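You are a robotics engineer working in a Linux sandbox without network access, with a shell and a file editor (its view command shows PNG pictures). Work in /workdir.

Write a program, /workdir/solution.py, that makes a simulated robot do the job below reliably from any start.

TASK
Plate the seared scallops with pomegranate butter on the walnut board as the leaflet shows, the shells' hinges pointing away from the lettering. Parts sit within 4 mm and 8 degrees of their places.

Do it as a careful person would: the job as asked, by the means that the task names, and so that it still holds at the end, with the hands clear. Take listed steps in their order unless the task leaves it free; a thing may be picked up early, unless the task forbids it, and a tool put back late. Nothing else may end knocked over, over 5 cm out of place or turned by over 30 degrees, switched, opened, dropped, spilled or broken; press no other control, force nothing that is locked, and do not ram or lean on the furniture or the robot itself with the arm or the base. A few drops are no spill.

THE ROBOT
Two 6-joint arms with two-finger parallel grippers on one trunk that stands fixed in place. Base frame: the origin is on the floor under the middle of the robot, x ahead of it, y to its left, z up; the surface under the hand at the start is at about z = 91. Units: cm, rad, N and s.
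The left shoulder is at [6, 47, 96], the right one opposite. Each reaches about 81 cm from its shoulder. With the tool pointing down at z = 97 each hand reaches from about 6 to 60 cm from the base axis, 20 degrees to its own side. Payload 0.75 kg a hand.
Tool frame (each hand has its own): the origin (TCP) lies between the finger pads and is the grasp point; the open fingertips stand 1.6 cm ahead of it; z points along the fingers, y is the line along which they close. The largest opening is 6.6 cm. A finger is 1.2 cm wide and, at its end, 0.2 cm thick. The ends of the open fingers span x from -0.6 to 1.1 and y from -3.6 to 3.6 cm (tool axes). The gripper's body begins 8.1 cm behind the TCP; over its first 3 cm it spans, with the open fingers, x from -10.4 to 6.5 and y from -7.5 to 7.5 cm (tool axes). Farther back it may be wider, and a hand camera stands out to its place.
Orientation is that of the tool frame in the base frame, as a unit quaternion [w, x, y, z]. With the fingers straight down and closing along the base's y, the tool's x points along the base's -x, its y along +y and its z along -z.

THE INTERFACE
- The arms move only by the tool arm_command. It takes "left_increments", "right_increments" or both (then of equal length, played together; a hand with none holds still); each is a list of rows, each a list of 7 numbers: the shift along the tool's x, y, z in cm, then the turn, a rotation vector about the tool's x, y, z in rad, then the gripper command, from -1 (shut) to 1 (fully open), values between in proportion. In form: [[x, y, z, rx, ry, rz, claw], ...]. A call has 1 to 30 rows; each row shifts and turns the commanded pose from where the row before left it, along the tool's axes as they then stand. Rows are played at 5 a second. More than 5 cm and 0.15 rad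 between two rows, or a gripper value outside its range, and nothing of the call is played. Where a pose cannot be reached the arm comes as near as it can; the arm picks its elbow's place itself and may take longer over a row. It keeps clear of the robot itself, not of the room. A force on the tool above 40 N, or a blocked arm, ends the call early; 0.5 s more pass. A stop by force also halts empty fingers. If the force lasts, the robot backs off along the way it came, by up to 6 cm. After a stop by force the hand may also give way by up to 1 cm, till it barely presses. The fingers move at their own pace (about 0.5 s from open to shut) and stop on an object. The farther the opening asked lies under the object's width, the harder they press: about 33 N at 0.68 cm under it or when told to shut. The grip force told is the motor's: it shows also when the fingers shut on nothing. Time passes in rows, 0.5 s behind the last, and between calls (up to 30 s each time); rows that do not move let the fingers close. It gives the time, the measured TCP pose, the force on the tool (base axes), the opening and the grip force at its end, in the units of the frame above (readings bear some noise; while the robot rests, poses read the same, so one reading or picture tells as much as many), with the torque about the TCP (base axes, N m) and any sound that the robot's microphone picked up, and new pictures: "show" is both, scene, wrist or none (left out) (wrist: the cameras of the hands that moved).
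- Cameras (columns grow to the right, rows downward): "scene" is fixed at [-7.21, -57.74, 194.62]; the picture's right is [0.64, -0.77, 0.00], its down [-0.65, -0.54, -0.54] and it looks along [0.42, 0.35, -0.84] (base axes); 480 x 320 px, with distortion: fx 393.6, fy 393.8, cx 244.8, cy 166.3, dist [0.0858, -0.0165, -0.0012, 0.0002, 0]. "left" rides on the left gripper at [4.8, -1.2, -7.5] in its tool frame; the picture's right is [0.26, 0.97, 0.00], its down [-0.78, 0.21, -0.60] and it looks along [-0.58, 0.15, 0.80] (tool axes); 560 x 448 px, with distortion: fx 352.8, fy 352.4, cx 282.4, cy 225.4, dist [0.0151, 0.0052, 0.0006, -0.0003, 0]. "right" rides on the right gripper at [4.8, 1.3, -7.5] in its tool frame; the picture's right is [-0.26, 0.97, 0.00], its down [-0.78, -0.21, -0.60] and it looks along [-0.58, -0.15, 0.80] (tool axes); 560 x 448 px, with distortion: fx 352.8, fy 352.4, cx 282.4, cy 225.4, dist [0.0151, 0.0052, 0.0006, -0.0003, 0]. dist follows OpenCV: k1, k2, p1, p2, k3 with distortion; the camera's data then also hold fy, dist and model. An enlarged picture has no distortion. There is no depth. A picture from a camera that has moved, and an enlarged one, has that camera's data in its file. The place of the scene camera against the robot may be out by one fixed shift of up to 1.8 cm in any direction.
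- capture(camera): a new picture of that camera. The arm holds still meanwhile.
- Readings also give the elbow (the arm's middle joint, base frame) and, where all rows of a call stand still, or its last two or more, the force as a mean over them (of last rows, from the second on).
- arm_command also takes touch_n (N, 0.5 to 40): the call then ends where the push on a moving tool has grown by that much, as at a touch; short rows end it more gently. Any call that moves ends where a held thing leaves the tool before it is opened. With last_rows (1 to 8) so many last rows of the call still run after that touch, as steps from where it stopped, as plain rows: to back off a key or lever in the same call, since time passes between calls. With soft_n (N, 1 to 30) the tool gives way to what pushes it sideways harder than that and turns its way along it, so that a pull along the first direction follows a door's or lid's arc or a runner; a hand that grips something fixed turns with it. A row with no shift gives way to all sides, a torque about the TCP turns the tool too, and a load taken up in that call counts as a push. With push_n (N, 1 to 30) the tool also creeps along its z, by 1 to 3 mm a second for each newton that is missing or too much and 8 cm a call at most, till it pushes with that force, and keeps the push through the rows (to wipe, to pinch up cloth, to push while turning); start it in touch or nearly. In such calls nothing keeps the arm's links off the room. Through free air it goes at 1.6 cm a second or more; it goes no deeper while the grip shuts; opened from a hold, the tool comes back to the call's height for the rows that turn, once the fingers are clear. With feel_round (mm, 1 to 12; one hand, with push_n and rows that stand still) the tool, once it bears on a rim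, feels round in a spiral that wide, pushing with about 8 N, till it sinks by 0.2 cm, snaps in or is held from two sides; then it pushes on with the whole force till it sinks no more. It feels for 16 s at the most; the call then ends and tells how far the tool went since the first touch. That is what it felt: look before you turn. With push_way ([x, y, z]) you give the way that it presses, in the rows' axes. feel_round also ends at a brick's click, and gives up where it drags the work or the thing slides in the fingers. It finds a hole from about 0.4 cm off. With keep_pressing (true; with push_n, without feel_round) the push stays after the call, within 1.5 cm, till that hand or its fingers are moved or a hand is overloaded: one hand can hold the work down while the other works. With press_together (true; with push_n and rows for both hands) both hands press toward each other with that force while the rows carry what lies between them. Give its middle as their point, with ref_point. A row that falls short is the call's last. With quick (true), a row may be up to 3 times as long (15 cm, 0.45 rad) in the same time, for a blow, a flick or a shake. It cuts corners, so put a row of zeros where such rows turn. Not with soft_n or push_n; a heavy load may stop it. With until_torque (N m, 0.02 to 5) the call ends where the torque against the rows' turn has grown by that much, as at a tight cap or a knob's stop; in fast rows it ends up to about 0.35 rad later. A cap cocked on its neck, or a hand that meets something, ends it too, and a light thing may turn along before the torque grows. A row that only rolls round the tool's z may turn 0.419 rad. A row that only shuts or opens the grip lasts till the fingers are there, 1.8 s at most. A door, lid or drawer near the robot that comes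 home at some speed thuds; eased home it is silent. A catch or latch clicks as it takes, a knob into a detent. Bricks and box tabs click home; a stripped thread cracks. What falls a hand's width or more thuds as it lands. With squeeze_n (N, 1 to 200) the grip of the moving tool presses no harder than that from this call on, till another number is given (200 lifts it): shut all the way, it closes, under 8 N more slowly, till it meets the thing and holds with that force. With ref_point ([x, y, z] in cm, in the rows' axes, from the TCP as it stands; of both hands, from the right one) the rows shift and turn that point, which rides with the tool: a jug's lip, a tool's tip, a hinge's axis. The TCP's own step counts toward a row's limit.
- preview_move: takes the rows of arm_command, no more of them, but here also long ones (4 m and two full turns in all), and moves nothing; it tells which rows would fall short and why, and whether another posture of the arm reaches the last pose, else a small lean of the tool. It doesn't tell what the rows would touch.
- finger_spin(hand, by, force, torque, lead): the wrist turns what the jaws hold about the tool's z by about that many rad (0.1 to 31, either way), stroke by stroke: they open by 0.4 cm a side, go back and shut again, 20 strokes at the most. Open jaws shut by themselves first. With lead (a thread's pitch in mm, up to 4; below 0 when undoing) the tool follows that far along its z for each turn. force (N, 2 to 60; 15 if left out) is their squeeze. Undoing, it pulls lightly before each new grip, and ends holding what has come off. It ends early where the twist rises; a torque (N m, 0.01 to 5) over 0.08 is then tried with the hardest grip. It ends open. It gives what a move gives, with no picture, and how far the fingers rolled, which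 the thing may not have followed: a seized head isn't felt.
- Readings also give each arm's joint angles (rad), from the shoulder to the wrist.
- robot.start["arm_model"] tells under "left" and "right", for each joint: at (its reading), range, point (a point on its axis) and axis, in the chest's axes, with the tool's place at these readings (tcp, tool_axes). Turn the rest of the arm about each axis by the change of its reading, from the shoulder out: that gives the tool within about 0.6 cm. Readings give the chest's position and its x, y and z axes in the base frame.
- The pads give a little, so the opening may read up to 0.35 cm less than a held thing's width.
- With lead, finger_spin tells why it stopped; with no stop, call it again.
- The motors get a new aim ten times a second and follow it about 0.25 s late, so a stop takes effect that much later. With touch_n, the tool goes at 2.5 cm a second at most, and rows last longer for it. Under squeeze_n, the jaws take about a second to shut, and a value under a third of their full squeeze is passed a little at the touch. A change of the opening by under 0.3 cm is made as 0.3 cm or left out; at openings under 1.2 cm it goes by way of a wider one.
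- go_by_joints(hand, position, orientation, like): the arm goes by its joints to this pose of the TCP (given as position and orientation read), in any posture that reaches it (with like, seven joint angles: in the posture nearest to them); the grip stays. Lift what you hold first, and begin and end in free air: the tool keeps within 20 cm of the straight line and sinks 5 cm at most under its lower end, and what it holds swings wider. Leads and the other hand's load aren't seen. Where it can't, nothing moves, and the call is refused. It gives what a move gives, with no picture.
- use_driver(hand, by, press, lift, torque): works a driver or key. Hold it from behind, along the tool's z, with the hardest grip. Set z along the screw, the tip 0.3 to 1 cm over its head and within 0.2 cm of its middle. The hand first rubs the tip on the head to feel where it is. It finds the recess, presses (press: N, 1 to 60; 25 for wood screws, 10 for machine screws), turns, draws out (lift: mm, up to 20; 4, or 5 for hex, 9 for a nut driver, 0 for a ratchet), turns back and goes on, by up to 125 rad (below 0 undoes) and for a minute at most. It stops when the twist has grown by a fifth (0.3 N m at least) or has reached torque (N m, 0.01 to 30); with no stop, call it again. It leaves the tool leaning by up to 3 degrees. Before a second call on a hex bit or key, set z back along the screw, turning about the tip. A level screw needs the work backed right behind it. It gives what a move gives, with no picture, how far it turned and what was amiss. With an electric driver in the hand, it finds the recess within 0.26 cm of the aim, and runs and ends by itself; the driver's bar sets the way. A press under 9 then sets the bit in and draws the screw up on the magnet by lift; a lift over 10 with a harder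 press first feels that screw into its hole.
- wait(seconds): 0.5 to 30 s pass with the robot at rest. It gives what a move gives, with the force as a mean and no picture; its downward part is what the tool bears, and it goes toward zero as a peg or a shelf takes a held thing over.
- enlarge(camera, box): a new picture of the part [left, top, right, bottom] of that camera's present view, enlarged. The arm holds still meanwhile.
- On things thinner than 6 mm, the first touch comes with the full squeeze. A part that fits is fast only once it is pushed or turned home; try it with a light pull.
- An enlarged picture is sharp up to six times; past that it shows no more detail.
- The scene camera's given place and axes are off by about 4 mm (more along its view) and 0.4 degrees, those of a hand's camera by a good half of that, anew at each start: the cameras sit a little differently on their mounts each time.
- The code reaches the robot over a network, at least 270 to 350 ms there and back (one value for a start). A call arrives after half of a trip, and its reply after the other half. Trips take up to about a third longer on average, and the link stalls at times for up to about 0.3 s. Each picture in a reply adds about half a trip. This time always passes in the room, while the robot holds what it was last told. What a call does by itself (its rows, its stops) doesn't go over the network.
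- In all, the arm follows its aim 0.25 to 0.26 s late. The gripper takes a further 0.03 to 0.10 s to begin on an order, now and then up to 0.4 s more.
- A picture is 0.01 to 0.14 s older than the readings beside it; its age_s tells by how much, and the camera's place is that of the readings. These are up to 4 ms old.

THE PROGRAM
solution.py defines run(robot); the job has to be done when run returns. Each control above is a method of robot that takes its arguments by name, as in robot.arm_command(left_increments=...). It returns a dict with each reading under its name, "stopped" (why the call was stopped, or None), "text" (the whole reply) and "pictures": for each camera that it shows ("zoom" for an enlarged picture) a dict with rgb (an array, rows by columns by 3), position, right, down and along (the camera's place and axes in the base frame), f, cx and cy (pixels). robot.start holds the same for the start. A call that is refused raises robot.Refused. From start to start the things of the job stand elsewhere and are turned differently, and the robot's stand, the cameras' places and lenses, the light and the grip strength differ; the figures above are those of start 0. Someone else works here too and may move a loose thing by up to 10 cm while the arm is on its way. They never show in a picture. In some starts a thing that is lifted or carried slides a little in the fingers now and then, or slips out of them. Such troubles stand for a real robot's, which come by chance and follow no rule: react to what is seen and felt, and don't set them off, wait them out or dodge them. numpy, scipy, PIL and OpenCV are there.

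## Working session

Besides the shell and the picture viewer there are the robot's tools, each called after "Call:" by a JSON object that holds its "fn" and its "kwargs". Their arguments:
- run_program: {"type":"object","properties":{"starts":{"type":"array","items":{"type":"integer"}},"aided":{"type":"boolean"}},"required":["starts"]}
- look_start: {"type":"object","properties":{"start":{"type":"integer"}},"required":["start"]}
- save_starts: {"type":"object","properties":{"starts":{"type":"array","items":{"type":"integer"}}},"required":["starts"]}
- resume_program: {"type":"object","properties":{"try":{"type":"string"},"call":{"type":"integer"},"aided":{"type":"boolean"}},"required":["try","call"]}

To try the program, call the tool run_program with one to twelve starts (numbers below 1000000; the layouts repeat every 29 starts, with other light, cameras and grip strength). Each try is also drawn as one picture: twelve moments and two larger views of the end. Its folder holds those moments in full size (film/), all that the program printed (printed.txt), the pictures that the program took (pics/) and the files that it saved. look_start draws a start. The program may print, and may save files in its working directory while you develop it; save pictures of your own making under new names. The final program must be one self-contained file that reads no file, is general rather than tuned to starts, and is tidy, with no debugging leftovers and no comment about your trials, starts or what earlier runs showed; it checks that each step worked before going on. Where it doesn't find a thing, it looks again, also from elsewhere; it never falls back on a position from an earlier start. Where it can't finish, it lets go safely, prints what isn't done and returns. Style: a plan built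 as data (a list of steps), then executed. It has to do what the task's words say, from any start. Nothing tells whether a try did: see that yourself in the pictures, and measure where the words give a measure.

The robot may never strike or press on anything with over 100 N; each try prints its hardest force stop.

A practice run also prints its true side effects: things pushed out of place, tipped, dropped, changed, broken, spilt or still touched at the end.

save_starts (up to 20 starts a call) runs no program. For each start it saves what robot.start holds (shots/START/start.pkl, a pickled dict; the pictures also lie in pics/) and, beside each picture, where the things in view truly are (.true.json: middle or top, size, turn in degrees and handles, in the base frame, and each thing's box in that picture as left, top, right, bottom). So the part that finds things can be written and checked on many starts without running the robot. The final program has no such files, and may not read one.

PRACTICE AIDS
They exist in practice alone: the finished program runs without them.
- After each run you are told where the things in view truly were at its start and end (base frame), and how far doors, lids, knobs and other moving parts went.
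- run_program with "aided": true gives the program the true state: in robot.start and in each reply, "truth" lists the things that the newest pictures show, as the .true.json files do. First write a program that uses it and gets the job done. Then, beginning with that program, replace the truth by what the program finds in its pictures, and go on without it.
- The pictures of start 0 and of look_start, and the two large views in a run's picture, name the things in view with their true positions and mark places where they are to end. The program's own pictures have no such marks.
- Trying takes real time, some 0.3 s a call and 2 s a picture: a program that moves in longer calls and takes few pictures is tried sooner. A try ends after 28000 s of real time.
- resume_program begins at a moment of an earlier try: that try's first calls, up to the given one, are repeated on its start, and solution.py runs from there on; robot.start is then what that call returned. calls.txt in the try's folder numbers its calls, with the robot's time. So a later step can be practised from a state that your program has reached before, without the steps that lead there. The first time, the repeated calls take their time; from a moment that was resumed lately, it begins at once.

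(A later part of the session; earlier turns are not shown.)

```bash
cd /workdir; cat src/60_planning.py
```

```text
# ---------------------------------------------------------------- keeping clear

def skin(corners, step):
    """Points about a step apart on the hull of some corners."""
    points = []
    for a, b, c in corners[ConvexHull(corners).simplices]:
        n = int(max(np.linalg.norm([a - b, b - c, c - a], axis=1)) / step) + 1
        points += [(i * a + j * b + (n - i - j) * c) / n for i in range(n + 1) for j in range(n + 1 - i)]
    cells = np.unique(np.round(np.array(points) / step), axis=0, return_index=True)[1]
    return np.r_[corners, np.array(points)[cells]]


FINGER = np.r_[skin(BLADE, 0.45), skin(KNUCKLE, 1.5)]
BODY = np.concatenate([skin(corners, 1.5) for corners in (
    box((-3, 3), (-7.5, 7.5), (-11, -8.1)), box((-10.4, -3), (-4, 4), (-14, -8.1)),
    np.array([(x, y, z) for y in (-2.4, 2.4) for x, z in ((5.7, -6.8), (6.5, -8.1), (5, -10.5), (3, -8.1), (3, -10.5))]))])


def faces(points):
    planes = ConvexHull(points).equations
    return planes[np.unique(planes.round(2), axis=0, return_index=True)[1]]


class Room:
    """What the arms have to keep clear of."""

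    def __init__(self):
        self.near, self.things = None, []
        self.hulls = {kind: [faces(solid[::3] if kind.upright.round else solid) for solid in kind.solids]
                      for kind in KINDS + TOPPLED}

    def of(self, kind):
        return [thing for thing in self.things if thing.kind is kind]

    def others(self, *things):
        return [thing for thing in self.things if thing not in things]

    def on_top_of(self, thing):
        """What lies on a thing, from the top down."""
        riders = [other for other in self.others(thing) if other.kind in GRIPS and thing.bears(other.pose)]
        return sorted(riders, key=lambda other: -other.pose[2, 3])

    def gap(self, points, margins, skip=()):
        """How much more than their margins the points keep from everything, up to 2 cm."""
        least = 2.0
        for thing in self.others(*skip):
            local = apply(inv(thing.pose), points)
            close = ((local[:, 2] < thing.kind.height + margins + least)
                     & (np.hypot(local[:, 0], local[:, 1]) < thing.kind.radius + margins + least))
            if close.any():
                for hull in self.hulls[thing.kind]:
                    gaps = (local[close] @ hull[:, :3].T + hull[:, 3]).max(1) - margins[close]
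                    least = min(least, gaps.min() - (0.35 if thing.kind is RAIL else 0))
        return least

    def arm_gap(self, hand, tool, opening, skip=()):
        fingers = np.concatenate(both_fingers(FINGER, opening))
        elbow, wrist, _ = links(hand, joints_for(hand, tool))
        limbs = np.r_[np.linspace(apply(tool, [0, 0, -13]), wrist, 4), np.linspace(wrist, elbow, 9)]
        points = np.r_[apply(tool, np.r_[fingers, BODY]), limbs]
        margins = np.r_[0.1 * (1.6 - fingers[:, 2]), np.full(len(BODY), 0.8), np.full(len(limbs), 5.5)]
        return min(self.gap(points, margins, skip), (points[:, 2] - margins).min() - TABLE + 0.15)

    def travel_gap(self, hand, tool, opening, load=None):
        """Clearance of an arm on its way, with the points of what it carries in tool axes."""
        points = apply(tool, np.concatenate(both_fingers(BLADE, opening) + ([] if load is None else [load])))
        return min(self.arm_gap(hand, tool, opening), self.gap(points, np.zeros(len(points))), points[:, 2].min() - TABLE)


LEVERS = np.array([45.0, 50.0, 35.0, 15.0, 18.0, 8.0])


def plain_ways(start, goal, home):
    """Lists of joint stops: straight, over the top, and drawn back toward a home posture."""
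    yield [start, goal]
    for rise in (0.06, 0.12, 0.2, 0.3):
        yield [start, start - SHOULDER_ONLY * rise, goal - SHOULDER_ONLY * rise, goal]
    for rise, pull in itertools.product((0.05, 0.15, 0.3), (0.4, 1.0)):
        ends = [q - SHOULDER_ONLY * rise for q in (start, goal)]
        yield [start, ends[0], *(q + pull * (home - q) * [0, 1, 1, 1, 1, 0] for q in ends), ends[1], goal]


def winding_way(hand, start, goal, passable):
    """Joint stops found by two random trees that grow toward each other, or None."""
    chance, trees = np.random.default_rng(0), ([[start]], [[goal]])
    low, high = np.minimum(start, goal) - 18 / LEVERS, np.maximum(start, goal) + 18 / LEVERS

    def nearest(tree, q):
        return tree[np.linalg.norm((np.array([branch[-1] for branch in tree]) - q) * LEVERS, axis=1).argmin()]

    for side in (0, 1) * 1000:
        aim = chance.uniform(low, high) if chance.random() < 0.4 else chance.normal((start, goal)[side], 12 / LEVERS)
        branch = nearest(trees[side], aim)
        q = branch[-1] + (aim - branch[-1]) * chance.uniform(1, 6) / np.linalg.norm((aim - branch[-1]) * LEVERS)
        if reachable(hand, links(hand, q)[2]) and passable(branch[-1], q):
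            trees[side].append(branch + [q])
            other = nearest(trees[1 - side], q)
            if passable(other[-1], q):
                stops, way = (branch + [q] + other[::-1])[::1 - 2 * side], [0]
                while way[-1] < len(stops) - 1:
                    way.append(next((i for i in range(len(stops) - 1, way[-1] + 1, -1)
                                     if passable(stops[way[-1]], stops[i])), way[-1] + 1))
                return [stops[i] for i in way]
    return None


def find_way(hand, start, goal, home, clearance):
    """The roomiest way between two postures that can be found, and a speed that suits it.

    Near its ends a way need not be clearer than these are.
    """
    ends = [(q, clearance(q) - 0.15) for q in (start, goal)]
    for wanted, growth, speed in ((1.6, 13, 1.0), (1.0, 5, 0.5), (0.5, 2, 0.3)):

        def passable(a, b):
            return all(clearance(q) > min(wanted, *(gap + growth * np.abs(q - end)[:5].max() for end, gap in ends))
                       for q in np.linspace(a, b, int(np.linalg.norm((b - a) * LEVERS) / 1.2) + 2)[1:])

        for way in plain_ways(start, goal, home):
            if all(map(passable, way, way[1:])):
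                return way[1:], speed
        if way := winding_way(hand, start, goal, passable):
            return way[1:], speed / 2
    raise Trouble(f"the {hand} arm finds no clear way")


# ---------------------------------------------------------------- choosing grips

@dataclass
class Grip:
    """How a kind is taken."""
    width: float
    tips: float            # height of the fingertips over its underside
    force: float
    swing: float = 0.005   # how far it may swing about the fingers, in rad
    play: float = 1.2      # how much wider the fingers stand as they come down and as they let go

    @property
    def opening(self):
        return self.width + self.play


GRIPS = {SHELL: Grip(3.72, 1.25, 20, swing=0.1), SCALLOP: Grip(3.85, 1.25, 3), PAT: Grip(2.35, 0.3, 2.5),
         CUP: Grip(4.35, 2.2, 6, play=1.4), LEMON: Grip(4.7, 1.7, 4, play=1.4)}
GRIPS.update({kind: replace(GRIPS[kind.upright], tips=max(kind.fall.waist - 0.75, 0.3)) for kind in TOPPLED})
TILTS = (-30, -23, -15, 0, 12, 22, 30, 34, 38, 42, 46, 50)
PAD = np.array([0.3, 0.0, 1.0])
TIP = np.array([0.36, 0.0, 1.6])
NARROW = 1.3
BOWL_FLOOR, BOWL_PLAY = 1.1, 0.6
WORKING_REACH, RELAY_REACH = 58.6, 57.5
RELAY_COST, AWKWARD = 3.0, 4.5
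ELBOW_ROOM, HOVER = 15.0, 4.5


def grasp(kind, heading, tilt, inset=0.0, lean=0.0):
    """The tool's pose in the frame of a thing. A shell is pinched at the ends of its hinge."""
    R, grip = pointing(heading, tilt, lean), GRIPS[kind]
    over_tips = (R @ PAD)[2] - (BLADE @ R.T)[:, 2].min() + grip.width / 2 * abs(R[2, 1])
    spot = [0, 4.0 + 3.5e-4 * tilt ** 2 - inset if kind is SHELL else 0, grip.tips + over_tips + 0.4 * inset]
    return pose(spot - R @ PAD, R)


def upending_tilts(kind, way):
    """The tool's tilts, each with a cost, at which a toppled thing that was taken some way drops toward upright."""
    axis = (inv(grasp(kind, *way[:3])) @ kind.fall.frame)[:3, 2]
    leans = {tilt: np.degrees(np.arccos(np.clip(pointing(0, tilt)[2] @ axis, -1, 1))) for tilt in TILTS}
    return [((lean - kind.fall.limit) / 15 + (tilt / 40) ** 2, tilt) for tilt, lean in leans.items() if lean < kind.fall.limit]


@dataclass
class Leg:
    """One carry by one hand."""
    hand: str
    taken: np.ndarray      # the tool's pose in the frame of the thing, before the fingers close
    held: np.ndarray       # the same when they have squared it
    goal: np.ndarray       # where the thing is set down, turned as suits the hand if it is round
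    base: Thing            # what it is set down on, if not on the counter


def least_effort(stances):
    return min((effort for effort, _ in stances.values()), default=np.inf)


def easiest(takes, puts):
    """The cost of the easiest carry from some stances to others, and their key."""
    return min(((effort + puts[key][0] + ((tilt - 5) / 28) ** 2 + 6 * inset, key)
                for key, (effort, (_, tilt, inset, _)) in takes.items() if key in puts),
               key=lambda option: option[0], default=(np.inf, None))


@dataclass
class Stop:
    """A place to set a thing down, with the stances at it."""
    pose: np.ndarray
    base: Thing
    stances: dict

    def leg(self, kind, takes):
        key = easiest(takes, self.stances)[1]
        way, other_way = takes[key][1], self.stances[key][1]
        turn = pose(rotation=rot_z(np.radians(other_way[0] - way[0])))
        return Leg(key[0], grasp(kind, *way), grasp(kind, *way[:3]), self.pose @ turn, self.base)


class Planner:
    """Chooses the hand and the grip for a carry, and a place to pass a thing on where one carry won't do."""

    def __init__(self, room, eyes):
        self.room, self.eyes = room, eyes

    def effort(self, hand, tool, opening, skip, reach=WORKING_REACH):
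        """How awkward it is to stand at a pose; infinite where it can't be done."""
        calibration = self.eyes[hand].calibration
        q = calibration.joints(tool)
        ideal = links(hand, q)
        span = np.linalg.norm(ideal[1] - SHOULDER[hand])
        if not (reachable(hand, ideal[2], reach) and np.hypot(*(ideal[1] - SHOULDER[hand])[:2]) > 17):
            return np.inf
        gap = min(self.room.arm_gap(hand, T, opening, skip) for T in (tool, calibration.tool(raised(hand, q, HOVER))))
        if gap < -0.25:
            return np.inf
        return (12 * max(0.45 - gap, 0) + 0.3 * (2 - gap) + 0.35 * max(span - 55, 0) + 3 * max(q[4] - 1.9, 0)
                + 0.15 * q[5] ** 2 + 0.5 * q[3] ** 2)

    def stances(self, kind, T, skip, step=9, leans=(0,), reach=WORKING_REACH):
        """For each hand and each grip that is the same to the thing, the easiest way to stand at it: (effort, way)."""
        if kind.round:
            options = {tilt: list(itertools.product(range(0, 360, step), [tilt], [0.0], leans)) for tilt in TILTS}
        else:
            ways = [*itertools.product((90, 270), TILTS, [0.0], [0]), *itertools.product([90], (22, 30), [0.3] * (kind is SHELL), [0])]
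            options = {way: [way] for way in ways}
        best = {(hand, key): min((self.effort(hand, T @ grasp(kind, *way), GRIPS[kind].opening, skip, reach) + abs(way[3]) / 8, way)
                                 for way in ways) for hand in HANDS for key, ways in options.items()}
        return {key: found for key, found in best.items() if found[0] < np.inf}

    def free_places(self, thing):
        """Level places for passing a thing on, well apart from everything else."""
        room, places = self.room, []
        floors = [(np.array([x, y, TABLE]), None) for x in room.near + thing.kind.radius + np.arange(1, COUNTER_DEPTH - 8, 2)
                  for y in np.arange(-30, 60, 2.0)]
        if thing.kind in (PAT, CUP, LEMON):
            floors = [(apply(slate.pose, [u, 0, SLATE.height]), slate) for slate in room.of(SLATE)
                      for u in np.arange(-6, 6.1, 2)] + floors
        if thing.kind is SHELL:
            floors = [(apply(board.pose, SEATS[site]), board) for board in room.of(BOARD) for site in SHELL_SITES] + floors
        for point, floor in floors:
            outline = point + turned((thing.kind.radius, 0.3), (0.0, 0.3))[::4]
            if room.gap(outline, np.zeros(len(outline)), (thing, floor)) > 1.0:
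                if all(np.linalg.norm(point - other) > 3.5 for other, _ in places):
                    places.append((point, floor))
        return places

    def takes(self, thing, without=()):
        """The stances for taking a thing; they are sought more finely where it is hard to get at."""
        bowls = [shell for shell in self.room.of(SHELL) if thing.kind is SCALLOP and apart(shell.pose, thing.pose) < 1]
        takes = self.stances(thing.kind, thing.pose, (thing, *bowls, *without))
        if least_effort(takes) > AWKWARD:
            takes = self.stances(thing.kind, thing.pose, (thing, *bowls, *without), step=4, leans=(-8, 0, 8))
        return takes

    def obstacle(self, thing):
        """What has to be set aside before a thing can be taken: what lies on it, or a loose neighbour in the hand's way."""
        riders = self.room.on_top_of(thing)
        if riders:
            return riders[0]
        least = least_effort(self.takes(thing))
        if least > AWKWARD:
            near = [other for other in self.room.others(thing) if other.kind in GRIPS and other.kind.round
                    and other.role is None and apart(other.pose, thing.pose) < ELBOW_ROOM and self.takes(other)]
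            for count in (1, 2):
                gains = {group: least_effort(self.takes(thing, group)) for group in itertools.combinations(near, count)}
                group = min(gains, key=gains.get, default=None)
                if group and gains[group] < least - RELAY_COST * count:
                    return group[0]
        return None

    def stop(self, thing, T, base):
        return Stop(T, base, self.stances(thing.kind, T, (thing,), reach=RELAY_REACH))

    def last_stop(self, thing, goal, base):
        return Stop(goal, base, self.stances(thing.kind, goal, (thing, base if base.kind is SHELL else None)))

    def route(self, thing, goal, base):
        """The first leg of the easiest way to bring a thing to its goal on a base, with two stops between at most."""
        kind, takes = thing.kind, self.takes(thing)
        stops, onward = [self.last_stop(thing, goal, base)], [0.0]
        puts = stops[0].stances
        if takes and puts and easiest(takes, puts)[0] > RELAY_COST + 3:
            middle = np.mean([SHOULDER[min(ways, key=ways.get)[0]] for ways in (takes, puts)] + [goal[:3, 3]], 0)
            stops += [self.stop(thing, flat(*point, yaw), floor)
                      for point, floor in sorted(self.free_places(thing), key=lambda place: np.linalg.norm(place[0] - middle))[:16]
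                      for yaw in np.radians(np.arange(0, 360, 360 if kind.round else 20))]
            onward += [np.inf] * (len(stops) - 1)
            for _ in range(2):
                onward = [0.0] + [RELAY_COST + min(easiest(stop.stances, other.stances)[0] + rest
                                                   for other, rest in zip(stops, onward) if rest < np.inf) for stop in stops[1:]]
        costs = [easiest(takes, stop.stances)[0] + rest for stop, rest in zip(stops, onward)]
        if min(costs) == np.inf:
            raise Trouble(f"no hand can {'set down' if takes else 'take'} the {kind.name}")
        return stops[np.argmin(costs)].leg(kind, takes)

    def aside(self, thing, other):
        """A leg that brings a round thing out of the way to another, but no farther than need be."""
        takes = self.takes(thing)
        places = sorted((place for place in self.free_places(thing) if np.linalg.norm(place[0] - other.pose[:3, 3]) > ELBOW_ROOM),
                        key=lambda place: np.linalg.norm(place[0] - thing.pose[:3, 3]))
        stops = (self.stop(thing, flat(*point), floor) for point, floor in places)
        nearest = list(itertools.islice((stop for stop in stops if easiest(takes, stop.stances)[0] < np.inf), 4))
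        if not nearest:
            raise Trouble(f"there is no room to set the {thing.kind.name} aside")
        return min(nearest, key=lambda stop: easiest(takes, stop.stances)[0]).leg(thing.kind, takes)

    def upending(self, thing):
        """A leg that turns a toppled thing in the fingers toward upright, or else lays it where that can be done."""
        kind, takes = thing.kind, self.takes(thing)
        places = sorted((point for point, _ in self.free_places(thing) if point[0] > self.room.near + kind.radius + 3),
                        key=lambda point: np.linalg.norm(point - thing.pose[:3, 3]))
        turns = sorted(((effort + more, hand, way, tilt) for (hand, _), (effort, way) in takes.items()
                        for more, tilt in upending_tilts(kind, way)), key=lambda turn: turn[0])
        best = (np.inf, None)
        for cost, hand, way, tilt in turns[:6]:
            held = grasp(kind, *way[:3])
            for point, heading in itertools.product(places[:20], range(0, 360, 20)):
                R = pointing(heading, tilt) @ held[:3, :3].T
                body = kind.solids[0] @ R.T
                goal = pose(point - [*body.mean(0)[:2], body[:, 2].min()], R)
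                total = cost + self.effort(hand, goal @ held, GRIPS[kind].opening, (thing,), RELAY_REACH)
                total += 0.03 * apart(goal, thing.pose) + 0.01 * abs(wrap(np.radians(heading - way[0]) - yaw_of(thing.pose)))
                if total < best[0]:
                    best = total, Leg(hand, grasp(kind, *way), held, goal, None)
        if best[0] < 2 * AWKWARD:
            return best[1]
        for point, yaw in itertools.product(places[:12], np.radians(kind.turns)):
            stop = self.stop(thing, flat(*point, yaw), None)
            onward = least_effort({key: stance for key, stance in stop.stances.items() if upending_tilts(kind, stance[1])})
            total = easiest(takes, stop.stances)[0] + RELAY_COST + onward
            if total < best[0]:
                best = total, stop.leg(kind, takes)
        if best[1] is None:
            raise Trouble(f"no hand can stand the {kind.name} up")
        return best[1]

    def drag(self, shell):
        """A hand, a pose with its fingertips in the bowl, and a shift that draws a shell to where it is easier to take.

        None if there is no need or no room for that.
        """
        room, rim = self.room, apply(shell.pose, np.concatenate(SHELL.solids))
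        boards = [board for board in room.of(BOARD) if board.bears(shell.pose)]
        if least_effort(self.takes(shell)) < (2 * AWKWARD if boards else 2):
            return None
        options = []
        for angle, length in itertools.product(np.radians(np.arange(0, 360, 20)), (2, 3, 4, 5.5)):
            way = np.array([np.cos(angle), np.sin(angle), 0])
            gaps = [room.gap(rim + way * d, np.zeros(len(rim)), (shell, *boards)) for d in np.linspace(0, length, 5)]
            end = flat(*shell.pose[:2, 3] + way[:2] * length, TABLE + BOARD.height * len(boards), yaw_of(shell.pose))
            supported = all(board.bears(end, 2) for board in boards) and end[0, 3] > room.near + 5
            if supported and min(gaps) > min(gaps[0], 0.6) - 0.1 and gaps[-1] > 0.6:
                takes = self.stances(SHELL, end, (shell,))
                options += [(np.mean(sorted([e for e, _ in takes.values()] + [6] * 5)[:5]) + 0.1 * length, length, tuple(way))]
        bottom = apply(shell.pose, UP * BOWL_FLOOR) + UP * (0.05 + 0.9 * np.sin(tilt_of(shell.pose)))
        for _, length, way in sorted(options):
            shift = np.array(way) * (length + BOWL_PLAY)
            stances = []
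            for hand, heading, tilt in itertools.product(HANDS, range(0, 360, 20), (0, 12, 22, 30)):
                R = pointing(heading, tilt)
                T = pose(bottom - R @ TIP, R)
                effort = sum(self.effort(hand, shifted(T, k * shift), NARROW, (shell,)) for k in (0, 1))
                stances.append((effort + (tilt / 28) ** 2, hand, heading, tilt, T))
            effort, hand, _, _, T = min(stances, key=lambda stance: stance[0])
            if effort < np.inf:
                return hand, T, shift
        return None
```

```bash
cd /workdir; cat dev/x_slip.py dev/x_shells.py dev/trace.py; cat dev/size_eval.py; cat dev/refit.py | head -80
```

```text
# ---- development: let go of things in mid-carry
_RNG = [None]; _DUE = [None]; _SLIPS = [0]; _P = {'shell': 0.45, 'scallop': 0.25, 'butter pat': 0.25, 'jelly cup': 0.6, 'lemon half': 0.6}; _HAD = Counter(); _MOST = [1]; _ROWS = [6, 27]
def _after_take(s, r, thing, leg):
    if _RNG[0] is None: _RNG[0] = np.random.default_rng(int(abs(DEV.start['left_position'][0] * 1000 + DEV.start['pictures']['scene']['f'] * 100)))
    name = thing.kind.name
    _DUE[0] = None
    if _HAD[name] < _MOST[0] and _RNG[0].random() < _P.get(name, 0): _DUE[0] = [int(_RNG[0].integers(*_ROWS)), name]
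_traced(Cook, 'take', None, _after_take)
_play = Arm.play
def _slippy(s, commands, **options):
    due = _DUE[0]
    if due and s.opening == 0:
        if due[0] >= len(commands): due[0] -= len(commands)
        else:
            _DUE[0] = None; _HAD[due[1]] += 1; rows = []
            for i, command in enumerate(commands[:due[0] + 3][:30]):
                step = inv(links(s.hand, s.command)[2]) @ links(s.hand, command)[2]
                rows.append([*step[:3, 3], *rotvec(step[:3, :3]), -1 if i < due[0] - 1 else 2 * (s.width + 0.5) / OPEN - 1]); s.command = command
            s.reply = s.robot.arm_command(**{s.hand + '_increments': np.array(rows).tolist()})
            _play(s, [s.command] * 3); s.rebase()
            _SUM.append('[%d] SLIP %s at %s' % (DEV.n, due[1], s.tool[:3, 3].round())); note(_SUM[-1])
            raise Trouble('slipped')
    if s.opening != 0: _DUE[0] = None
    return _play(s, commands, **options)
Arm.play = _slippy
def _sized(s, r, t):
    T = [x for x in _truth() if _NAMES.get(x['name'], '-') in t.kind.upright.name.split()]
    x = min(T, key=lambda x: np.linalg.norm(np.array(x['centre']) - t.pose[:3, 3]), default=None)
    _SUM.append('  [%d] sized %s %s %s t%.0f; true %s' % (DEV.n, r, t.kind.name, t.pose[:3, 3].round(1), np.degrees(tilt_of(t.pose)), x and (x['centre'], x.get('tilt'))))
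_traced(Cook, 'size_up', None, _sized)
_traced(Cook, 'draw_out', lambda s, t, h, T, shift: _SUM.append('  [%d] drag %s' % (DEV.n, shift.round(1))))

PLAN[:] = PLAN[:3]; _MOST[0] = 4; _P['shell'] = 0.7; _ROWS[:] = 8, 36
_brief0 = _brief
def _brief(T): return [b for b in _brief0(T) if b.startswith('she')]


# ---- development tracing (not part of the final program)
np.set_printoptions(precision=2, suppress=True, linewidth=200)
import os as _os
_os.makedirs('fits', exist_ok=True)
_SUM = []; _print = print
def print(*a, **k):
    if a and isinstance(a[0], str) and a[0].startswith(('Trying', 'Stopping', 'Not done')): _SUM.append('[%d] ' % DEV.n + a[0].split('; the commanded')[0].replace('Trying again: ', ''))
    _print(*a, **k)
def note(*a): print('[%d]' % DEV.n, *[np.round(x, 1) if isinstance(x, np.ndarray) else x for x in a], flush=True)
_measure = measure; _nfit = [0]; _FITS = []
def measure(kind, guess, views, *a, **k):
    import sys
    f = _measure(kind, guess, views, *a, **k); _nfit[0] += 1; who = sys._getframe(1).f_code.co_name
    i = 1
    while who in ('confirm', 'confirm_unmoved', '<genexpr>', '<listcomp>', '<dictcomp>', 'measure_at_rest'): i += 1; who = sys._getframe(i).f_code.co_name
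    d = (apply(f.pose, [0, 0, 0]) - guess[:3, 3]) * 10; r = np.degrees(rotvec(f.pose[:3, :3] @ guess[:3, :3].T))
    lk = likeness(kind, f.pose, views[0], a[1] if len(a) > 1 else ()) if 0 < len(views) < 5 else -1
    print('    fit%d %s %s at %s d %s r %s tilt %.1f share %.2f n %d like %.2f' % (_nfit[0], who, kind.name, f.pose[:3, 3], d.round(1), r.round(1), np.degrees(tilt_of(f.pose)), f.share, f.count, lk))
    _FITS.append(dict(n=_nfit[0], who=who, kind=kind.name, guess=guess, pose=f.pose, views=[(v.call, v.hand) for v in views], spread=a[0], others=[(t.kind.name, t.pose) for t in a[1]], rest=a[2:],
                      eyes={v.hand: (v.eye.mount, v.eye.seat, v.eye.calibration.values, v.eye.counter) for v in views}))
    _pickle.dump(_FITS, open('fits.pkl', 'wb'))
    if len(views) < 5:
        i = 0; tr = {id(t[1]): t[1:] for t in getattr(f, 'traces', [])}
        for j, v in enumerate(views):
            im = v.rgb[..., ::-1].copy()
            if id(v) in tr:
                _, p, fo, _, w = tr[id(v)]
                for a_, b_, g in zip(v.project(apply(f.pose, p)), fo, f.close[i:i + len(p)]):
                    cv2.circle(im, tuple(b_.round().astype(int)), 1, (0, 255, 0) if g else (0, 0, 255), -1); cv2.circle(im, tuple(a_.round().astype(int)), 0, (255, 0, 0))
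                i += len(p)
            cv2.imwrite('fits/%03d_%d_%s.jpg' % (_nfit[0], j, who), im)
    return f
def _confirm(s, thing, views, spread, method=None, load=(), _c=Cook.confirm):
    return _c(s, thing, views, spread, method or measure, load)
Cook.confirm = _confirm
def _traced(cls, name, before=None, after=None):
    f = getattr(cls, name)
    def g(s, *a, **k):
        if before: before(s, *a, **k)
        r = f(s, *a, **k)
        if after: after(s, r, *a, **k)
        return r
    setattr(cls, name, g)
_traced(Arm, 'look', None, lambda s, r: setattr(r, 'call', DEV.n))
def _desc(hand, T): return 'at %s span %d h %d t %d' % (T[:3, 3].round(1), np.linalg.norm(T[:3, 3] - 20 * T[:3, 2] - SHOULDER[hand]), np.degrees(np.arctan2(-T[1, 0], -T[0, 0])), np.degrees(np.arcsin(-T[2, 0])))
_traced(Cook, 'carry', lambda s, t, l: note('carry', t.kind.name, l.hand, _desc(l.hand, t.pose @ l.held), '->', _desc(l.hand, l.goal @ l.held)))
_traced(Cook, 'draw_out', lambda s, t, *a: note('draw out', t.pose[:3, 3]))
_traced(Cook, 'find_again', lambda s, t: note('find again', t.kind.name), None)
_traced(Arm, 'set_fingers', None, lambda s, r, o, f: note('fingers', round(o, 2), '->', s.width, s.reply[s.hand + '_grasp_force']) if o == 0 else None)
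_LAST = {}
_traced(Arm, 'close_in', None, lambda s, r, T, p, *a: _LAST.update(T=T, miss=s.miss(T, p), h=apply(s.tool, p)[2] - apply(T, p)[2]))
_traced(Arm, 'sink', None, lambda s, r, z, p: note('  sink: miss before %.1f at height %.1f; err' % (_LAST['miss'] * 10, _LAST['h'] * 10), (apply(s.tool, p) - apply(_LAST['T'], p)) * 10))


def _truth():
    for n, k, r in DEV.log[::-1]:
        if 'truth' in r and r.get('pictures'): return r['truth']
    return []
_NAMES = {'walnut serving board': 'board', 'shell dish': 'shell', 'seared king scallop': 'scallop', 'pomegranate butter pat': 'pat', 'pomegranate jelly cup': 'cup', 'lemon half': 'lemon'}
def _report(T, near=None):
    b = [t for t in T if t['name'] == 'walnut serving board']
    if not b: return
    B = flat(*b[0]['centre'][:2], 91, np.radians(b[0]['yaw']))
    for t in T:
        if t['name'] in _NAMES and t is not b[0]:
            p = apply(inv(B), t['centre'])
            if t['name'] == 'shell dish': p = p - 0.29 * rot_z(np.radians(t['yaw'] - b[0]['yaw']))[:, 1]
            site = min(RECESSES, key=lambda s: np.hypot(*(p[:2] - RECESSES[s][:2]))); d = p[:2] - RECESSES[site][:2]
            if np.hypot(*d) < 3 and near in (None, site):
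                print('  TRUE', site, _NAMES[t['name']], 'off mm', (d * 10).round(1), 'foot/top', np.array(t['foot_top_z']) - 91, 'yaw', t['yaw'] - b[0]['yaw'], 'tilt', t['tilt'])
def _brief(T):
    b = [t for t in T if t['name'] == 'walnut serving board']
    if not b: return []
    B = flat(*b[0]['centre'][:2], 91, np.radians(b[0]['yaw'])); out = []
    for t in T:
        if t['name'] in _NAMES and t is not b[0]:
            p = apply(inv(B), t['centre'])
            if t['name'] == 'shell dish': p = p - 0.29 * rot_z(np.radians(t['yaw'] - b[0]['yaw']))[:, 1]
            out.append('%s %.1f%s' % (_NAMES[t['name']][:3], 10 * min(np.hypot(*(p[:2] - r[:2])) for r in RECESSES.values()), 't%d' % t['tilt'] if t.get('tilt', 0) > 1 else ''))
    return out
_SEEN = {}; _N = Counter()
_traced(Cook, 'carry', lambda s, *a: _N.update(['carry']))
def _insp(s, r, top):
    for step in PLAN:
        for t in s.room.of(step.kind):
            o = inv(s.seat(step)) @ t.pose
            if apart(t.pose, top.pose) < 2 and np.linalg.norm(o[:2, 3]) < 2:
                note('seen', step.site, t.kind.name, o[:3, 3] * 10, 'tilt %.1f' % np.degrees(tilt_of(o)), '' if t.kind.round else 'yaw %.1f' % np.degrees(yaw_of(o)))
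                _SEEN[step.site, t.kind.name] = np.linalg.norm(o[:2, 3]) * 10, ('' if t.kind.round else '/%.0f' % np.degrees(yaw_of(o))) + ('' if tilt_of(o) < .01 else 't%.0f' % np.degrees(tilt_of(o)))
                if t is top: site = step.site; _report(_truth(), site)
_traced(Cook, 'inspect', None, _insp)
_traced(Cook, 'review', lambda s: note('REVIEW'))
_traced(Cook, 'tour', lambda s: (note('TOUR'), DEV.n and _SUM.append('[%d] tour' % DEV.n)))
_traced(Cook, 'size_up', None, lambda s, r, t: note('sized up', t.kind.name, t.pose[:3, 3], 'tilt %.1f yaw %.1f' % tuple(np.degrees([tilt_of(t.pose), yaw_of(t.pose)]))))
_run0 = run
def run(robot):
    _run0(robot); print('=== END')
    print(' ' * 3000 + '\nSUMMARY carries %d' % _N['carry'], 'last seen:', *['%s %.1f%s' % (k[1][:3], v[0], v[1]) for k, v in sorted(_SEEN.items())]); print(*[l for l in _SUM], sep='\n'); T = robot.capture(camera='scene').get('truth')
    if T: _print('TRUE', *_brief(T))


_traced(Calibrator, 'solve', None, lambda s, r: note('calibrated: used %.2f board %.2f n %d' % (s.debug[1].mean(), (s.debug[0] > 92).mean(), len(s.debug[0])), np.percentile(s.debug[2].min(0), [50, 90]).round(2).tolist()))
import sys,glob,itertools; sys.path.insert(0,'/workdir/dev')
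from refit import *
S=lib(); verbose='-v' in sys.argv; only=[a for a in sys.argv[1:] if a.startswith('@')]
N={'shell':'shell dish','scallop':'seared king scallop','butter pat':'pomegranate butter pat','jelly cup':'pomegranate jelly cup','lemon half':'lemon half','board':'walnut serving board'}
for run in sorted(sum((glob.glob(a) for a in sys.argv[1:] if a[0] not in '-@'),[])):
    R=Rec(S,run); R.kinds.update({k.name:k for k in S.TOPPLED[::-1]})
    fs=[f for f in R.F.values() if f['who']=='measure_anew']
    for key,g in itertools.groupby(fs,key=lambda f:f['views']):
        f=next(g); call=key[-1][0]
        if only and '@%d'%call not in only: continue
        kind,guess,views,_,others,*_=R.args(f['n'])
        if kind is S.SHELL and not only: continue
        cook=S.Cook.__new__(S.Cook); cook.room=S.Room(); thing=S.Thing(kind,guess); cook.room.things=others+[thing]
        cook.room.near=cook.room.of(S.RAIL)[0].pose[0,3]-29; cook.look_at=lambda *a: views
        opts=[]; ma=S.measure_anew
        def spy(k,T,v,o):
            r=ma(k,T,v,o); opts.append((k,)+r); return r
        S.measure_anew=spy; ok=cook.size_up(thing); S.measure_anew=ma
        def desc(k,T):
            U=T@k.fall.frame if k.fall else T
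            return S.apply(U,[0,0,k.upright.height/2]),np.degrees(S.tilt_of(U)),np.degrees(S.tilt_of(k.fall.frame)) if k.fall else 0
        c,tilt,lean=desc(thing.kind,thing.pose)
        t=min([t for t in R.truth(f['n']) if t['name']==N[kind.upright.name]],key=lambda t:np.linalg.norm(c-t['centre']),default=None)
        tt=t.get('tilt',0) if t else -1; dt=abs(tilt-tt) if kind.upright is not S.PAT else min(abs(tilt-tt),abs(180-tilt-tt))
        bad=not ok or t is None or dt>14 or abs(c[2]-t['centre'][2])>0.4
        print('BAD' if bad else '   ',run[-11:],call,ok,kind.upright.name,'lean %.0f tilt %.0f'%(lean,tilt),c.round(1),'true',t and t['centre'],tt,'|',*['%.0f:%.2f'%(desc(k,ft.pose)[2],m) for k,m,ft in opts if ft],flush=True)
        if verbose:
            for k,m,ft in opts:
                if ft: print('      lean %.0f merit %.2f share %.2f n %d'%(desc(k,ft.pose)[2],m,ft.share,ft.count),ft.pose[:3,3],'tilt %.0f'%np.degrees(S.tilt_of(ft.pose)))
                else: print('      ',k.name,None)
import sys; sys.path.insert(0,'/workdir/dev')
from data import *
class Rec:
    def __init__(s,S,run):
        s.S=S; s.L=pickle.load(open(run+'/log.pkl','rb')); s.F={f['n']:f for f in pickle.load(open(run+'/fits.pkl','rb'))}; s.kinds={k.name:k for k in S.KINDS}
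    def view(s,call,hand,eye):
        S=s.S; r=dict(s.L[call][2]); p=dict(r['pictures'][hand]); p['rgb']=cv2.imdecode(np.frombuffer(p['png'],np.uint8),1)
        j=call
        while hand+'_width' not in s.L[j][2] or s.L[j][0]=='capture': j-=1
        e=S.Eye.__new__(S.Eye); e.hand=hand; e.mount,e.seat,v,e.counter=eye; e.calibration=S.Calibration(hand,v)
        return S.View(e,{**s.L[j][2],'pictures':{hand:p}})
    def args(s,n):
        f=s.F[n]; return s.kinds[f['kind']],f['guess'],[s.view(c,h,f['eyes'][h]) for c,h in f['views']],f['spread'],[s.S.Thing(s.kinds[k],T) for k,T in f['others']],*f['rest']
    def truth(s,n):
        out=[]
        for c,h in s.F[n]['views']: out+=s.L[c][2].get('truth',[])
        return out
```

```bash
cd /workdir; for s in 5 25; do echo == $s; cut -c1-220 runs/028_start$s/printed.txt | head -70; done
```

```text
== 5
[0] TOUR
[51] calibrated: used 1.00 board 0.01 n 4363 [0.17, 0.23]
    fit1 survey rail at [ 56.92 -28.8   91.  ] d [ 9.2  0.  -0. ] r [-0.  -0.   0.6] tilt 0.0 share 0.83 n 828 like -1.00
    fit2 survey board at [49.27  7.63 91.  ] d [0.7 0.3 0. ] r [-0.  -0.  -0.1] tilt 0.0 share 0.94 n 2814 like -1.00
    fit3 survey board at [49.27  7.63 91.  ] d [ 0. -0.  0.] r [-0. -0. -0.] tilt 0.0 share 0.94 n 2813 like -1.00
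    fit4 survey shell at [33.41 31.85 91.  ] d [0.1 0.5 0. ] r [ 0. -0. -2.] tilt 0.0 share 0.98 n 492 like -1.00
    fit5 survey shell at [33.41 31.85 91.  ] d [0. 0. 0.] r [ 0. -0. -0.] tilt 0.0 share 0.98 n 492 like -1.00
    fit6 survey shell at [49.84 33.48 91.  ] d [0.4 0.8 0. ] r [ 0.   0.  -1.6] tilt 0.0 share 0.99 n 657 like -1.00
    fit7 survey shell at [49.84 33.48 91.  ] d [-0.  0.  0.] r [ 0.  0. -0.] tilt 0.0 share 0.99 n 657 like -1.00
    fit8 survey shell at [37.78 47.3  91.  ] d [-0.2  1.   0. ] r [ 0.   0.  -3.5] tilt 0.0 share 0.99 n 550 like -1.00
    fit9 survey shell at [37.78 47.3  91.  ] d [-0.  0.  0.] r [0. 0. 0.] tilt 0.0 share 0.99 n 550 like -1.00
    fit10 survey scallop at [35.52  7.19 91.2 ] d [ 1.2 -0.1  0. ] r [ 0. -0. -0.] tilt 0.0 share 0.76 n 228 like -1.00
    fit11 survey scallop at [35.47  7.15 91.4 ] d [-0.5 -0.4 -0. ] r [ 0.  0. -0.] tilt 0.0 share 0.86 n 219 like -1.00
    fit12 survey scallop at [33.44 21.43 91.2 ] d [0.4 0.3 0. ] r [ 0. -0.  0.] tilt 0.0 share 0.82 n 130 like -1.00
    fit13 survey scallop at [33.39 21.35 91.4 ] d [-0.5 -0.8 -0. ] r [-0. -0.  0.] tilt 0.0 share 0.87 n 129 like -1.00
    fit14 survey scallop at [34.51 14.34 91.2 ] d [1.1 1.4 0. ] r [ 0. -0. -0.] tilt 0.0 share 0.85 n 193 like -1.00
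    fit15 survey scallop at [34.47 14.3  91.4 ] d [-0.4 -0.4 -0. ] r [-0.  0.  0.] tilt 0.0 share 0.89 n 190 like -1.00
    fit16 survey butter pat at [ 31.13 -17.14  91.03] d [ 1.3 -1.4 -3.2] r [-4.4 -2.2  0. ] tilt 4.9 share 0.94 n 567 like -1.00
    fit17 survey butter pat at [ 31.1  -17.09  91.  ] d [ 0.1 -0.2  0. ] r [-0. -0. -0.] tilt 0.0 share 0.95 n 567 like -1.00
    fit18 survey butter pat at [ 44.94 -20.32  91.01] d [ 5.4 -1.2 -3.4] r [-1.4 -2.1  0. ] tilt 2.5 share 0.97 n 574 like -1.00
    fit19 survey butter pat at [ 44.92 -20.31  91.  ] d [ 0.2 -0.1  0. ] r [-0. -0.  0.] tilt 0.0 share 0.97 n 572 like -1.00
    fit20 survey butter pat at [ 46.31 -14.98  91.  ] d [ 5.1 -1.8 -3.5] r [-0.5 -3.3 -0. ] tilt 3.3 share 0.97 n 632 like -1.00
    fit21 survey butter pat at [ 46.28 -14.98  91.  ] d [ 0.2 -0.1  0. ] r [-0. -0. -0.] tilt 0.0 share 0.97 n 634 like -1.00
    fit22 survey jelly cup at [ 52.21 -22.35  91.  ] d [-3.9  2.5 -0. ] r [-0. -0. -0.] tilt 0.0 share 0.75 n 803 like -1.00
    fit23 survey jelly cup at [ 52.21 -22.35  91.  ] d [ 0. -0. -0.] r [-0. -0. -0.] tilt 0.0 share 0.74 n 803 like -1.00
    fit24 survey lemon half at [ 32.77 -23.18  91.  ] d [ 1.7 -1.8  0. ] r [-0. -0. -0.] tilt 0.0 share 1.00 n 385 like -1.00
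    fit25 survey lemon half at [ 32.78 -23.18  91.  ] d [ 0. -0.  0.] r [-0. -0. -0.] tilt 0.0 share 1.00 n 385 like -1.00
[51] carry shell left at [29.9 32.  93.8] span 37 h -2 t -14 -> at [52.7 22.1 95.2] span 51 h -177 t -15
    fit26 _confirm shell at [33.39 31.87 91.02] d [-0.2  0.2  0.2] r [-0.  -0.2 -0.2] tilt 0.2 share 0.85 n 101 like 0.91
[58]   sink: miss before 0.7 at height 7.6; err [-0.7  0.  -0.8]
[59] fingers 0 -> 3.67 19.4
[62] [62] SLIP shell at [32. 31. 98.]
Trying again: slipped.
[64] find again shell
    fit27 measure_anew shell at [35.34 30.18 91.03] d [-0.6 -0.2  0.3] r [-0.1 -0.5  1.4] tilt 0.5 share 0.98 n 319 like 0.99
    fit28 measure_anew shell at [35.33 30.18 91.  ] d [0. 0. 0.] r [-0. -0. -0.] tilt 0.0 share 0.96 n 320 like 0.99
    fit29 measure_anew shell at [35.34 30.18 91.03] d [-0.6 -0.2  0.3] r [-0.1 -0.5  1.4] tilt 0.5 share 0.98 n 319 like 0.99
    fit30 measure_anew shell at [35.33 30.18 91.  ] d [0. 0. 0.] r [-0. -0. -0.] tilt 0.0 share 0.96 n 320 like 0.99
[76] sized up shell [35.3 30.2 91. ] tilt 0.0 yaw 91.3
[76] carry shell left at [31.8 30.1 93.8] span 39 h 1 t -14 -> at [52.7 22.1 95.2] span 51 h -177 t -15
    fit31 _confirm shell at [35.33 30.2  91.03] d [0.  0.2 0.3] r [ 0.  -0.2 -0. ] tilt 0.2 share 0.87 n 101 like 0.91
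[84]   sink: miss before 0.2 at height 7.5; err [-0.3  0.3  0.4]
[85] fingers 0 -> 3.68 19.3
[88] [88] SLIP shell at [45. 26. 99.]
Trying again: slipped.
[90] find again shell
    fit32 measure_anew shell at [45.43 36.91 92.07] d [ 2.3  3.1 10.7] r [6.6 2.8 5.3] tilt 7.1 share 0.29 n 278 like 0.15
[102] sized up shell [45.2 36.6 91. ] tilt 0.0 yaw 170.0
[102] TOUR
    fit33 measure_anew shell at [40.18 23.12 91.13] d [-4.2 -0.8  1.3] r [ 9.4 16.7  1.9] tilt 19.1 share 0.35 n 341 like 0.96
[160] sized up shell [40.6 23.2 91. ] tilt 0.0 yaw 10.0
[160] carry shell left at [41.2 45.1 94. ] span 33 h -33 t 21 -> at [53.2 22.2 95.4] span 50 h 2 t 22
    fit34 _confirm shell at [37.76 47.32 90.99] d [-0.2  0.3 -0.1] r [ 0.   0.1 -0.1] tilt 0.1 share 0.77 n 62 like 0.98
[175]   sink: miss before 0.9 at height 7.0; err [-0.6  0.6 -0.6]
[176] fingers 0 -> 3.68 19.0
    fit35 feel_for shell at [49.18 21.91 94.45] d [-0.1 -0.2 -0.1] r [-0.  -0.5 -0. ] tilt 2.7 share 0.81 n 48 like 0.89
    fit36 feel_for shell at [49.19 21.91 94.41] d [ 0.  -0.1  5.5] r [ 0.  -0.5  0. ] tilt 2.7 share 0.81 n 48 like 0.90
    fit37 feel_for shell at [49.19 21.94 93.4 ] d [0.1 0.1 1.4] r [ 0.1 -0.2  0. ] tilt 2.4 share 0.26 n 57 like 0.91
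    fit38 _confirm board at [49.26  7.63 91.  ] d [-0.1 -0.  -0. ] r [-0.  0.  0.] tilt 0.0 share 1.00 n 9 like 0.99
[187]   sink: miss before 0.1 at height 7.4; err [ 1.6 -1.1  0.3]
    fit39 _confirm board at [49.28  7.65 91.  ] d [ 0.1  0.2 -0. ] r [-0.  0. -0.] tilt 0.0 share 0.87 n 120 like 0.88
    fit40 _confirm shell at [49.24 21.86 92.41] d [-0.8 -0.1  0.1] r [-0.1  0.6  0.5] tilt 0.6 share 0.99 n 232 like 0.98
    fit41 _confirm shell at [49.25 21.86 92.4 ] d [-0.1 -0.  -0. ] r [-0.  0. -0.] tilt 0.0 share 1.00 n 232 like 0.99
[193] seen shell 1 shell [1.1 1.  0. ] tilt 0.0 yaw 0.5
  TRUE shell 1 shell off mm [1.4 0.3] foot/top [1.4 3.8] yaw 1.0 tilt 0
[193] draw out [49.8 33.5 91. ]
    fit42 _confirm shell at [49.82 33.5  91.  ] d [-0.2  0.2 -0. ] r [-0.   0.1  0.2] tilt 0.1 share 0.99 n 79 like 0.97
[200]   sink: miss before 0.9 at height 7.7; err [0.6 0.2 0.4]
    fit43 measure_anew shell at [48.29 33.49 91.04] d [ 4.6 -0.1  0.4] r [-0.6  0.4 -0.5] tilt 0.8 share 0.98 n 334 like 0.98
    fit44 measure_anew shell at [48.3  33.51 91.  ] d [-0. -0.  0.] r [-0.  0.  0.] tilt 0.0 share 0.97 n 335 like 0.98
== 25
[0] TOUR
[51] calibrated: used 1.00 board 0.04 n 4179 [0.2, 0.26]
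    fit1 survey rail at [ 56.38 -29.8   91.  ] d [ 3.8 -0.  -0. ] r [-0.  -0.   0.2] tilt 0.0 share 0.85 n 883 like -1.00
    fit2 survey board at [49.19  7.25 91.  ] d [-0.1  0.5 -0. ] r [0.  0.  0.3] tilt 0.0 share 0.96 n 2740 like -1.00
    fit3 survey board at [49.19  7.25 91.  ] d [-0.  0. -0.] r [0. 0. 0.] tilt 0.0 share 0.96 n 2740 like -1.00
    fit4 survey shell at [35.09 31.89 91.  ] d [0.9 0.9 0. ] r [0.  0.  3.4] tilt 0.0 share 0.98 n 576 like -1.00
    fit5 survey shell at [35.09 31.89 91.  ] d [0. 0. 0.] r [0. 0. 0.] tilt 0.0 share 0.98 n 576 like -1.00
    fit6 survey shell at [49.32 32.15 91.  ] d [ 1.2 -0.5  0. ] r [-0.  0. -5.] tilt 0.0 share 0.99 n 639 like -1.00
    fit7 survey shell at [49.32 32.15 91.  ] d [ 0. -0.  0.] r [-0.  0. -0.] tilt 0.0 share 0.99 n 639 like -1.00
    fit8 survey shell at [39.67 45.32 91.  ] d [ 0.7 -0.8  0. ] r [ 0.  -0.  -2.8] tilt 0.0 share 0.98 n 617 like -1.00
    fit9 survey shell at [39.67 45.32 91.  ] d [ 0. -0.  0.] r [ 0. -0. -0.] tilt 0.0 share 0.98 n 617 like -1.00
    fit10 survey scallop at [36.07  5.79 91.2 ] d [ 0.7 -0.1  0. ] r [ 0. -0. -0.] tilt 0.0 share 0.82 n 190 like -1.00
    fit11 survey scallop at [36.    5.74 91.4 ] d [-0.7 -0.5 -0. ] r [ 0.  0. -0.] tilt 0.0 share 0.85 n 189 like -1.00
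    fit12 survey scallop at [35.48 20.12 91.2 ] d [0.8 1.2 0. ] r [ 0. -0.  0.] tilt 0.0 share 0.82 n 158 like -1.00
    fit13 survey scallop at [35.46 20.08 91.4 ] d [-0.3 -0.4 -0. ] r [ 0. -0.  0.] tilt 0.0 share 0.83 n 156 like -1.00
    fit14 survey scallop at [35.81 13.01 91.2 ] d [2.1 0.1 0. ] r [ 0. -0. -0.] tilt 0.0 share 0.88 n 180 like -1.00
    fit15 survey scallop at [35.76 12.95 91.4 ] d [-0.5 -0.6 -0. ] r [-0.  0. -0.] tilt 0.0 share 0.93 n 177 like -1.00
    fit16 survey butter pat at [ 31.11 -10.53  91.54] d [3.1 0.7 1.9] r [ -3.  -24.1  -0. ] tilt 24.3 share 0.95 n 604 like -1.00
    fit17 survey butter pat at [ 44.04 -15.51  91.  ] d [ 4.4 -1.1 -3.5] r [ 0.  -2.6 -0. ] tilt 2.6 share 0.97 n 715 like -1.00
    fit18 survey butter pat at [ 44.   -15.51  91.  ] d [ 0.1 -0.   0. ] r [ 0. -0.  0.] tilt 0.0 share 0.98 n 716 like -1.00
    fit19 survey butter pat at [30.05 14.81 91.02] d [ 2.5  2.1 -3.3] r [ 1.  -3.4  0. ] tilt 3.6 share 0.95 n 337 like -1.00
    fit20 survey butter pat at [30.01 14.81 91.  ] d [0.2 0.1 0. ] r [ 0. -0.  0.] tilt 0.0 share 0.95 n 306 like -1.00
    fit21 survey jelly cup at [ 53.16 -18.46  91.  ] d [-4.4  1.4 -0. ] r [-0. -0.  0.] tilt 0.0 share 0.81 n 874 like -1.00
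    fit22 survey jelly cup at [ 53.16 -18.47  91.  ] d [ 0. -0. -0.] r [-0. -0.  0.] tilt 0.0 share 0.82 n 881 like -1.00
    fit23 survey lemon half at [ 44.78 -23.57  91.  ] d [1.8 0.3 0. ] r [-0. -0. -0.] tilt 0.0 share 1.00 n 324 like -1.00
    fit24 survey lemon half at [ 44.78 -23.57  91.  ] d [0. 0. 0.] r [-0. -0. -0.] tilt 0.0 share 1.00 n 324 like -1.00
[51] carry shell left at [38.7 30.1 94.1] span 30 h -26 t 29 -> at [54.2 21.5 95.5] span 48 h -1 t 29
    fit25 _confirm shell at [35.07 31.91 91.  ] d [-0.1  0.3 -0. ] r [-0.  -0.  -0.2] tilt 0.0 share 0.75 n 60 like 0.89
[61]   sink: miss before 1.1 at height 4.8; err [-0.3  0.  -0.8]
[62] fingers 0 -> 3.68 19.2
    fit26 feel_for shell at [50.12 21.39 94.04] d [-0.2 -0.2  0.2] r [-0.4 -0.1 -0. ] tilt 2.4 share 0.80 n 45 like 0.41
    fit27 feel_for shell at [49.96 21.25 93.86] d [-1.9 -1.6  4.3] r [-5.3  8.9 -0.1] tilt 9.7 share 0.41 n 54 like 0.47
    fit28 feel_for shell at [50.29 21.34 92.9 ] d [ 1.5 -0.7  0.8] r [-2.1 -6.8 -0.1] tilt 9.1 share 0.25 n 51 like 0.50
    fit29 _confirm board at [49.18  7.25 91.  ] d [-0.1  0.  -0. ] r [-0.  0.  0.] tilt 0.0 share 1.00 n 6 like 1.00
[78]   sink: miss before 0.3 at height 5.0; err [ 0.9 -0.9 -0. ]
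    fit30 _confirm board at [49.2   7.25 91.  ] d [ 0.1  0.  -0. ] r [-0. -0.  0.] tilt 0.0 share 0.86 n 121 like 0.99
    fit31 _confirm shell at [50.19 21.41 92.46] d [ 0.2 -0.5  0.6] r [-0.2  0.2  0.4] tilt 0.3 share 1.00 n 213 like 0.98
    fit32 _confirm shell at [50.21 21.42 92.4 ] d [0.1 0.  0. ] r [-0.  0.  0.] tilt 0.0 share 1.00 n 213 like 0.98
[84] seen shell 1 shell [1.3 1.2 0. ] tilt 0.0 yaw 0.4
  TRUE shell 1 shell off mm [0.7 0.3] foot/top [1.4 3.8] yaw 1.0 tilt 0
[84] carry shell left at [36.2 44.9 93.8] span 41 h 7 t -22 -> at [53.4 12.8 95.2] span 55 h 178 t -23
    fit33 _confirm shell at [39.66 45.35 91.02] d [-0.1  0.3  0.2] r [ 0.  -0.2  0.1] tilt 0.2 share 0.87 n 104 like 0.90
[93]   sink: miss before 0.5 at height 6.1; err [0.2 0.2 0.6]
[94] fingers 0 -> 3.68 18.8
[97] [97] SLIP shell at [ 46.  37. 101.]
Trying again: slipped.
[99] find again shell
    fit34 measure_anew shell at [45.34 37.23 91.24] d [ 1.4 -1.7  2.4] r [-5.2 -5.3  1.9] tilt 7.5 share 0.91 n 312 like 0.96
    fit35 measure_anew shell at [45.34 37.23 91.24] d [ 1.4 -1.7  2.4] r [-5.2 -5.3  1.9] tilt 7.5 share 0.91 n 312 like 0.96
[111] sized up shell [45.3 37.2 91.2] tilt 7.5 yaw 41.9
[111] carry shell left at [53.4 32.5 94.1] span 43 h 4 t 29 -> at [54.  12.7 95.5] span 53 h -1 t 29
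    fit36 _confirm shell at [49.38 32.06 91.03] d [ 0.7 -0.9  0.3] r [-0.1 -0.2 -1.2] tilt 0.2 share 0.82 n 61 like 0.62
[122]   sink: miss before 0.3 at height 7.5; err [0.8 0.2 0.5]
[123] fingers 0 -> 3.68 18.9
    fit37 feel_for shell at [49.92 12.73 94.27] d [-0.2 -0.8  0.1] r [-1.9  0.3 -0.1] tilt 3.1 share 0.76 n 46 like 0.50
    fit38 feel_for shell at [49.95 13.   93.83] d [0.1 1.9 1.8] r [ 9.2  0.3 -0.2] tilt 8.4 share 0.21 n 47 like 0.52
    fit39 feel_for shell at [50.02 12.77 93.25] d [ 0.8 -0.4  2. ] r [-2.4 -3.8  0.2] tilt 6.3 share 0.28 n 54 like 0.58
    fit40 _confirm board at [49.2   7.25 91.  ] d [-0.1  0.  -0. ] r [ 0.  0. -0.] tilt 0.0 share 0.88 n 8 like 0.90
[133]   sink: miss before 0.3 at height 8.4; err [ 0.8  0.1 -1.3]
    fit41 _confirm board at [49.21  7.27 91.  ] d [ 0.   0.1 -0. ] r [-0.  0. -0.] tilt 0.0 share 0.94 n 118 like 0.94
    fit42 _confirm shell at [49.93 12.78 92.46] d [-0.8 -0.8  0.6] r [-0.1  0.3  2. ] tilt 0.3 share 0.99 n 227 like 0.98
    fit43 _confirm shell at [49.94 12.78 92.4 ] d [0.1 0.  0. ] r [-0.  0.  0.] tilt 0.0 share 0.99 n 227 like 0.98
[139] seen shell 2 shell [0.6 0.3 0. ] tilt 0.0 yaw 1.5
  TRUE shell 2 shell off mm [-0.3 -0.7] foot/top [1.4 3.8] yaw 2.0 tilt 0
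[139] carry shell left at [42.3 40.5 93.7] span 46 h 132 t 26 -> at [53.8  4.  95.4] span 58 h -1 t 34
    fit44 _confirm shell at [45.4  37.25 91.23] d [ 0.7  0.2 -0.1] r [0.1 0.  3.1] tilt 7.4 share 0.61 n 61 like 0.94
[148]   sink: miss before 0.3 at height 4.9; err [ 1.3 -0.1  0.4]
[149] fingers 0 -> 3.52 17.9
[152] [152] SLIP shell at [ 54.  13. 109.]
Trying again: slipped.
```

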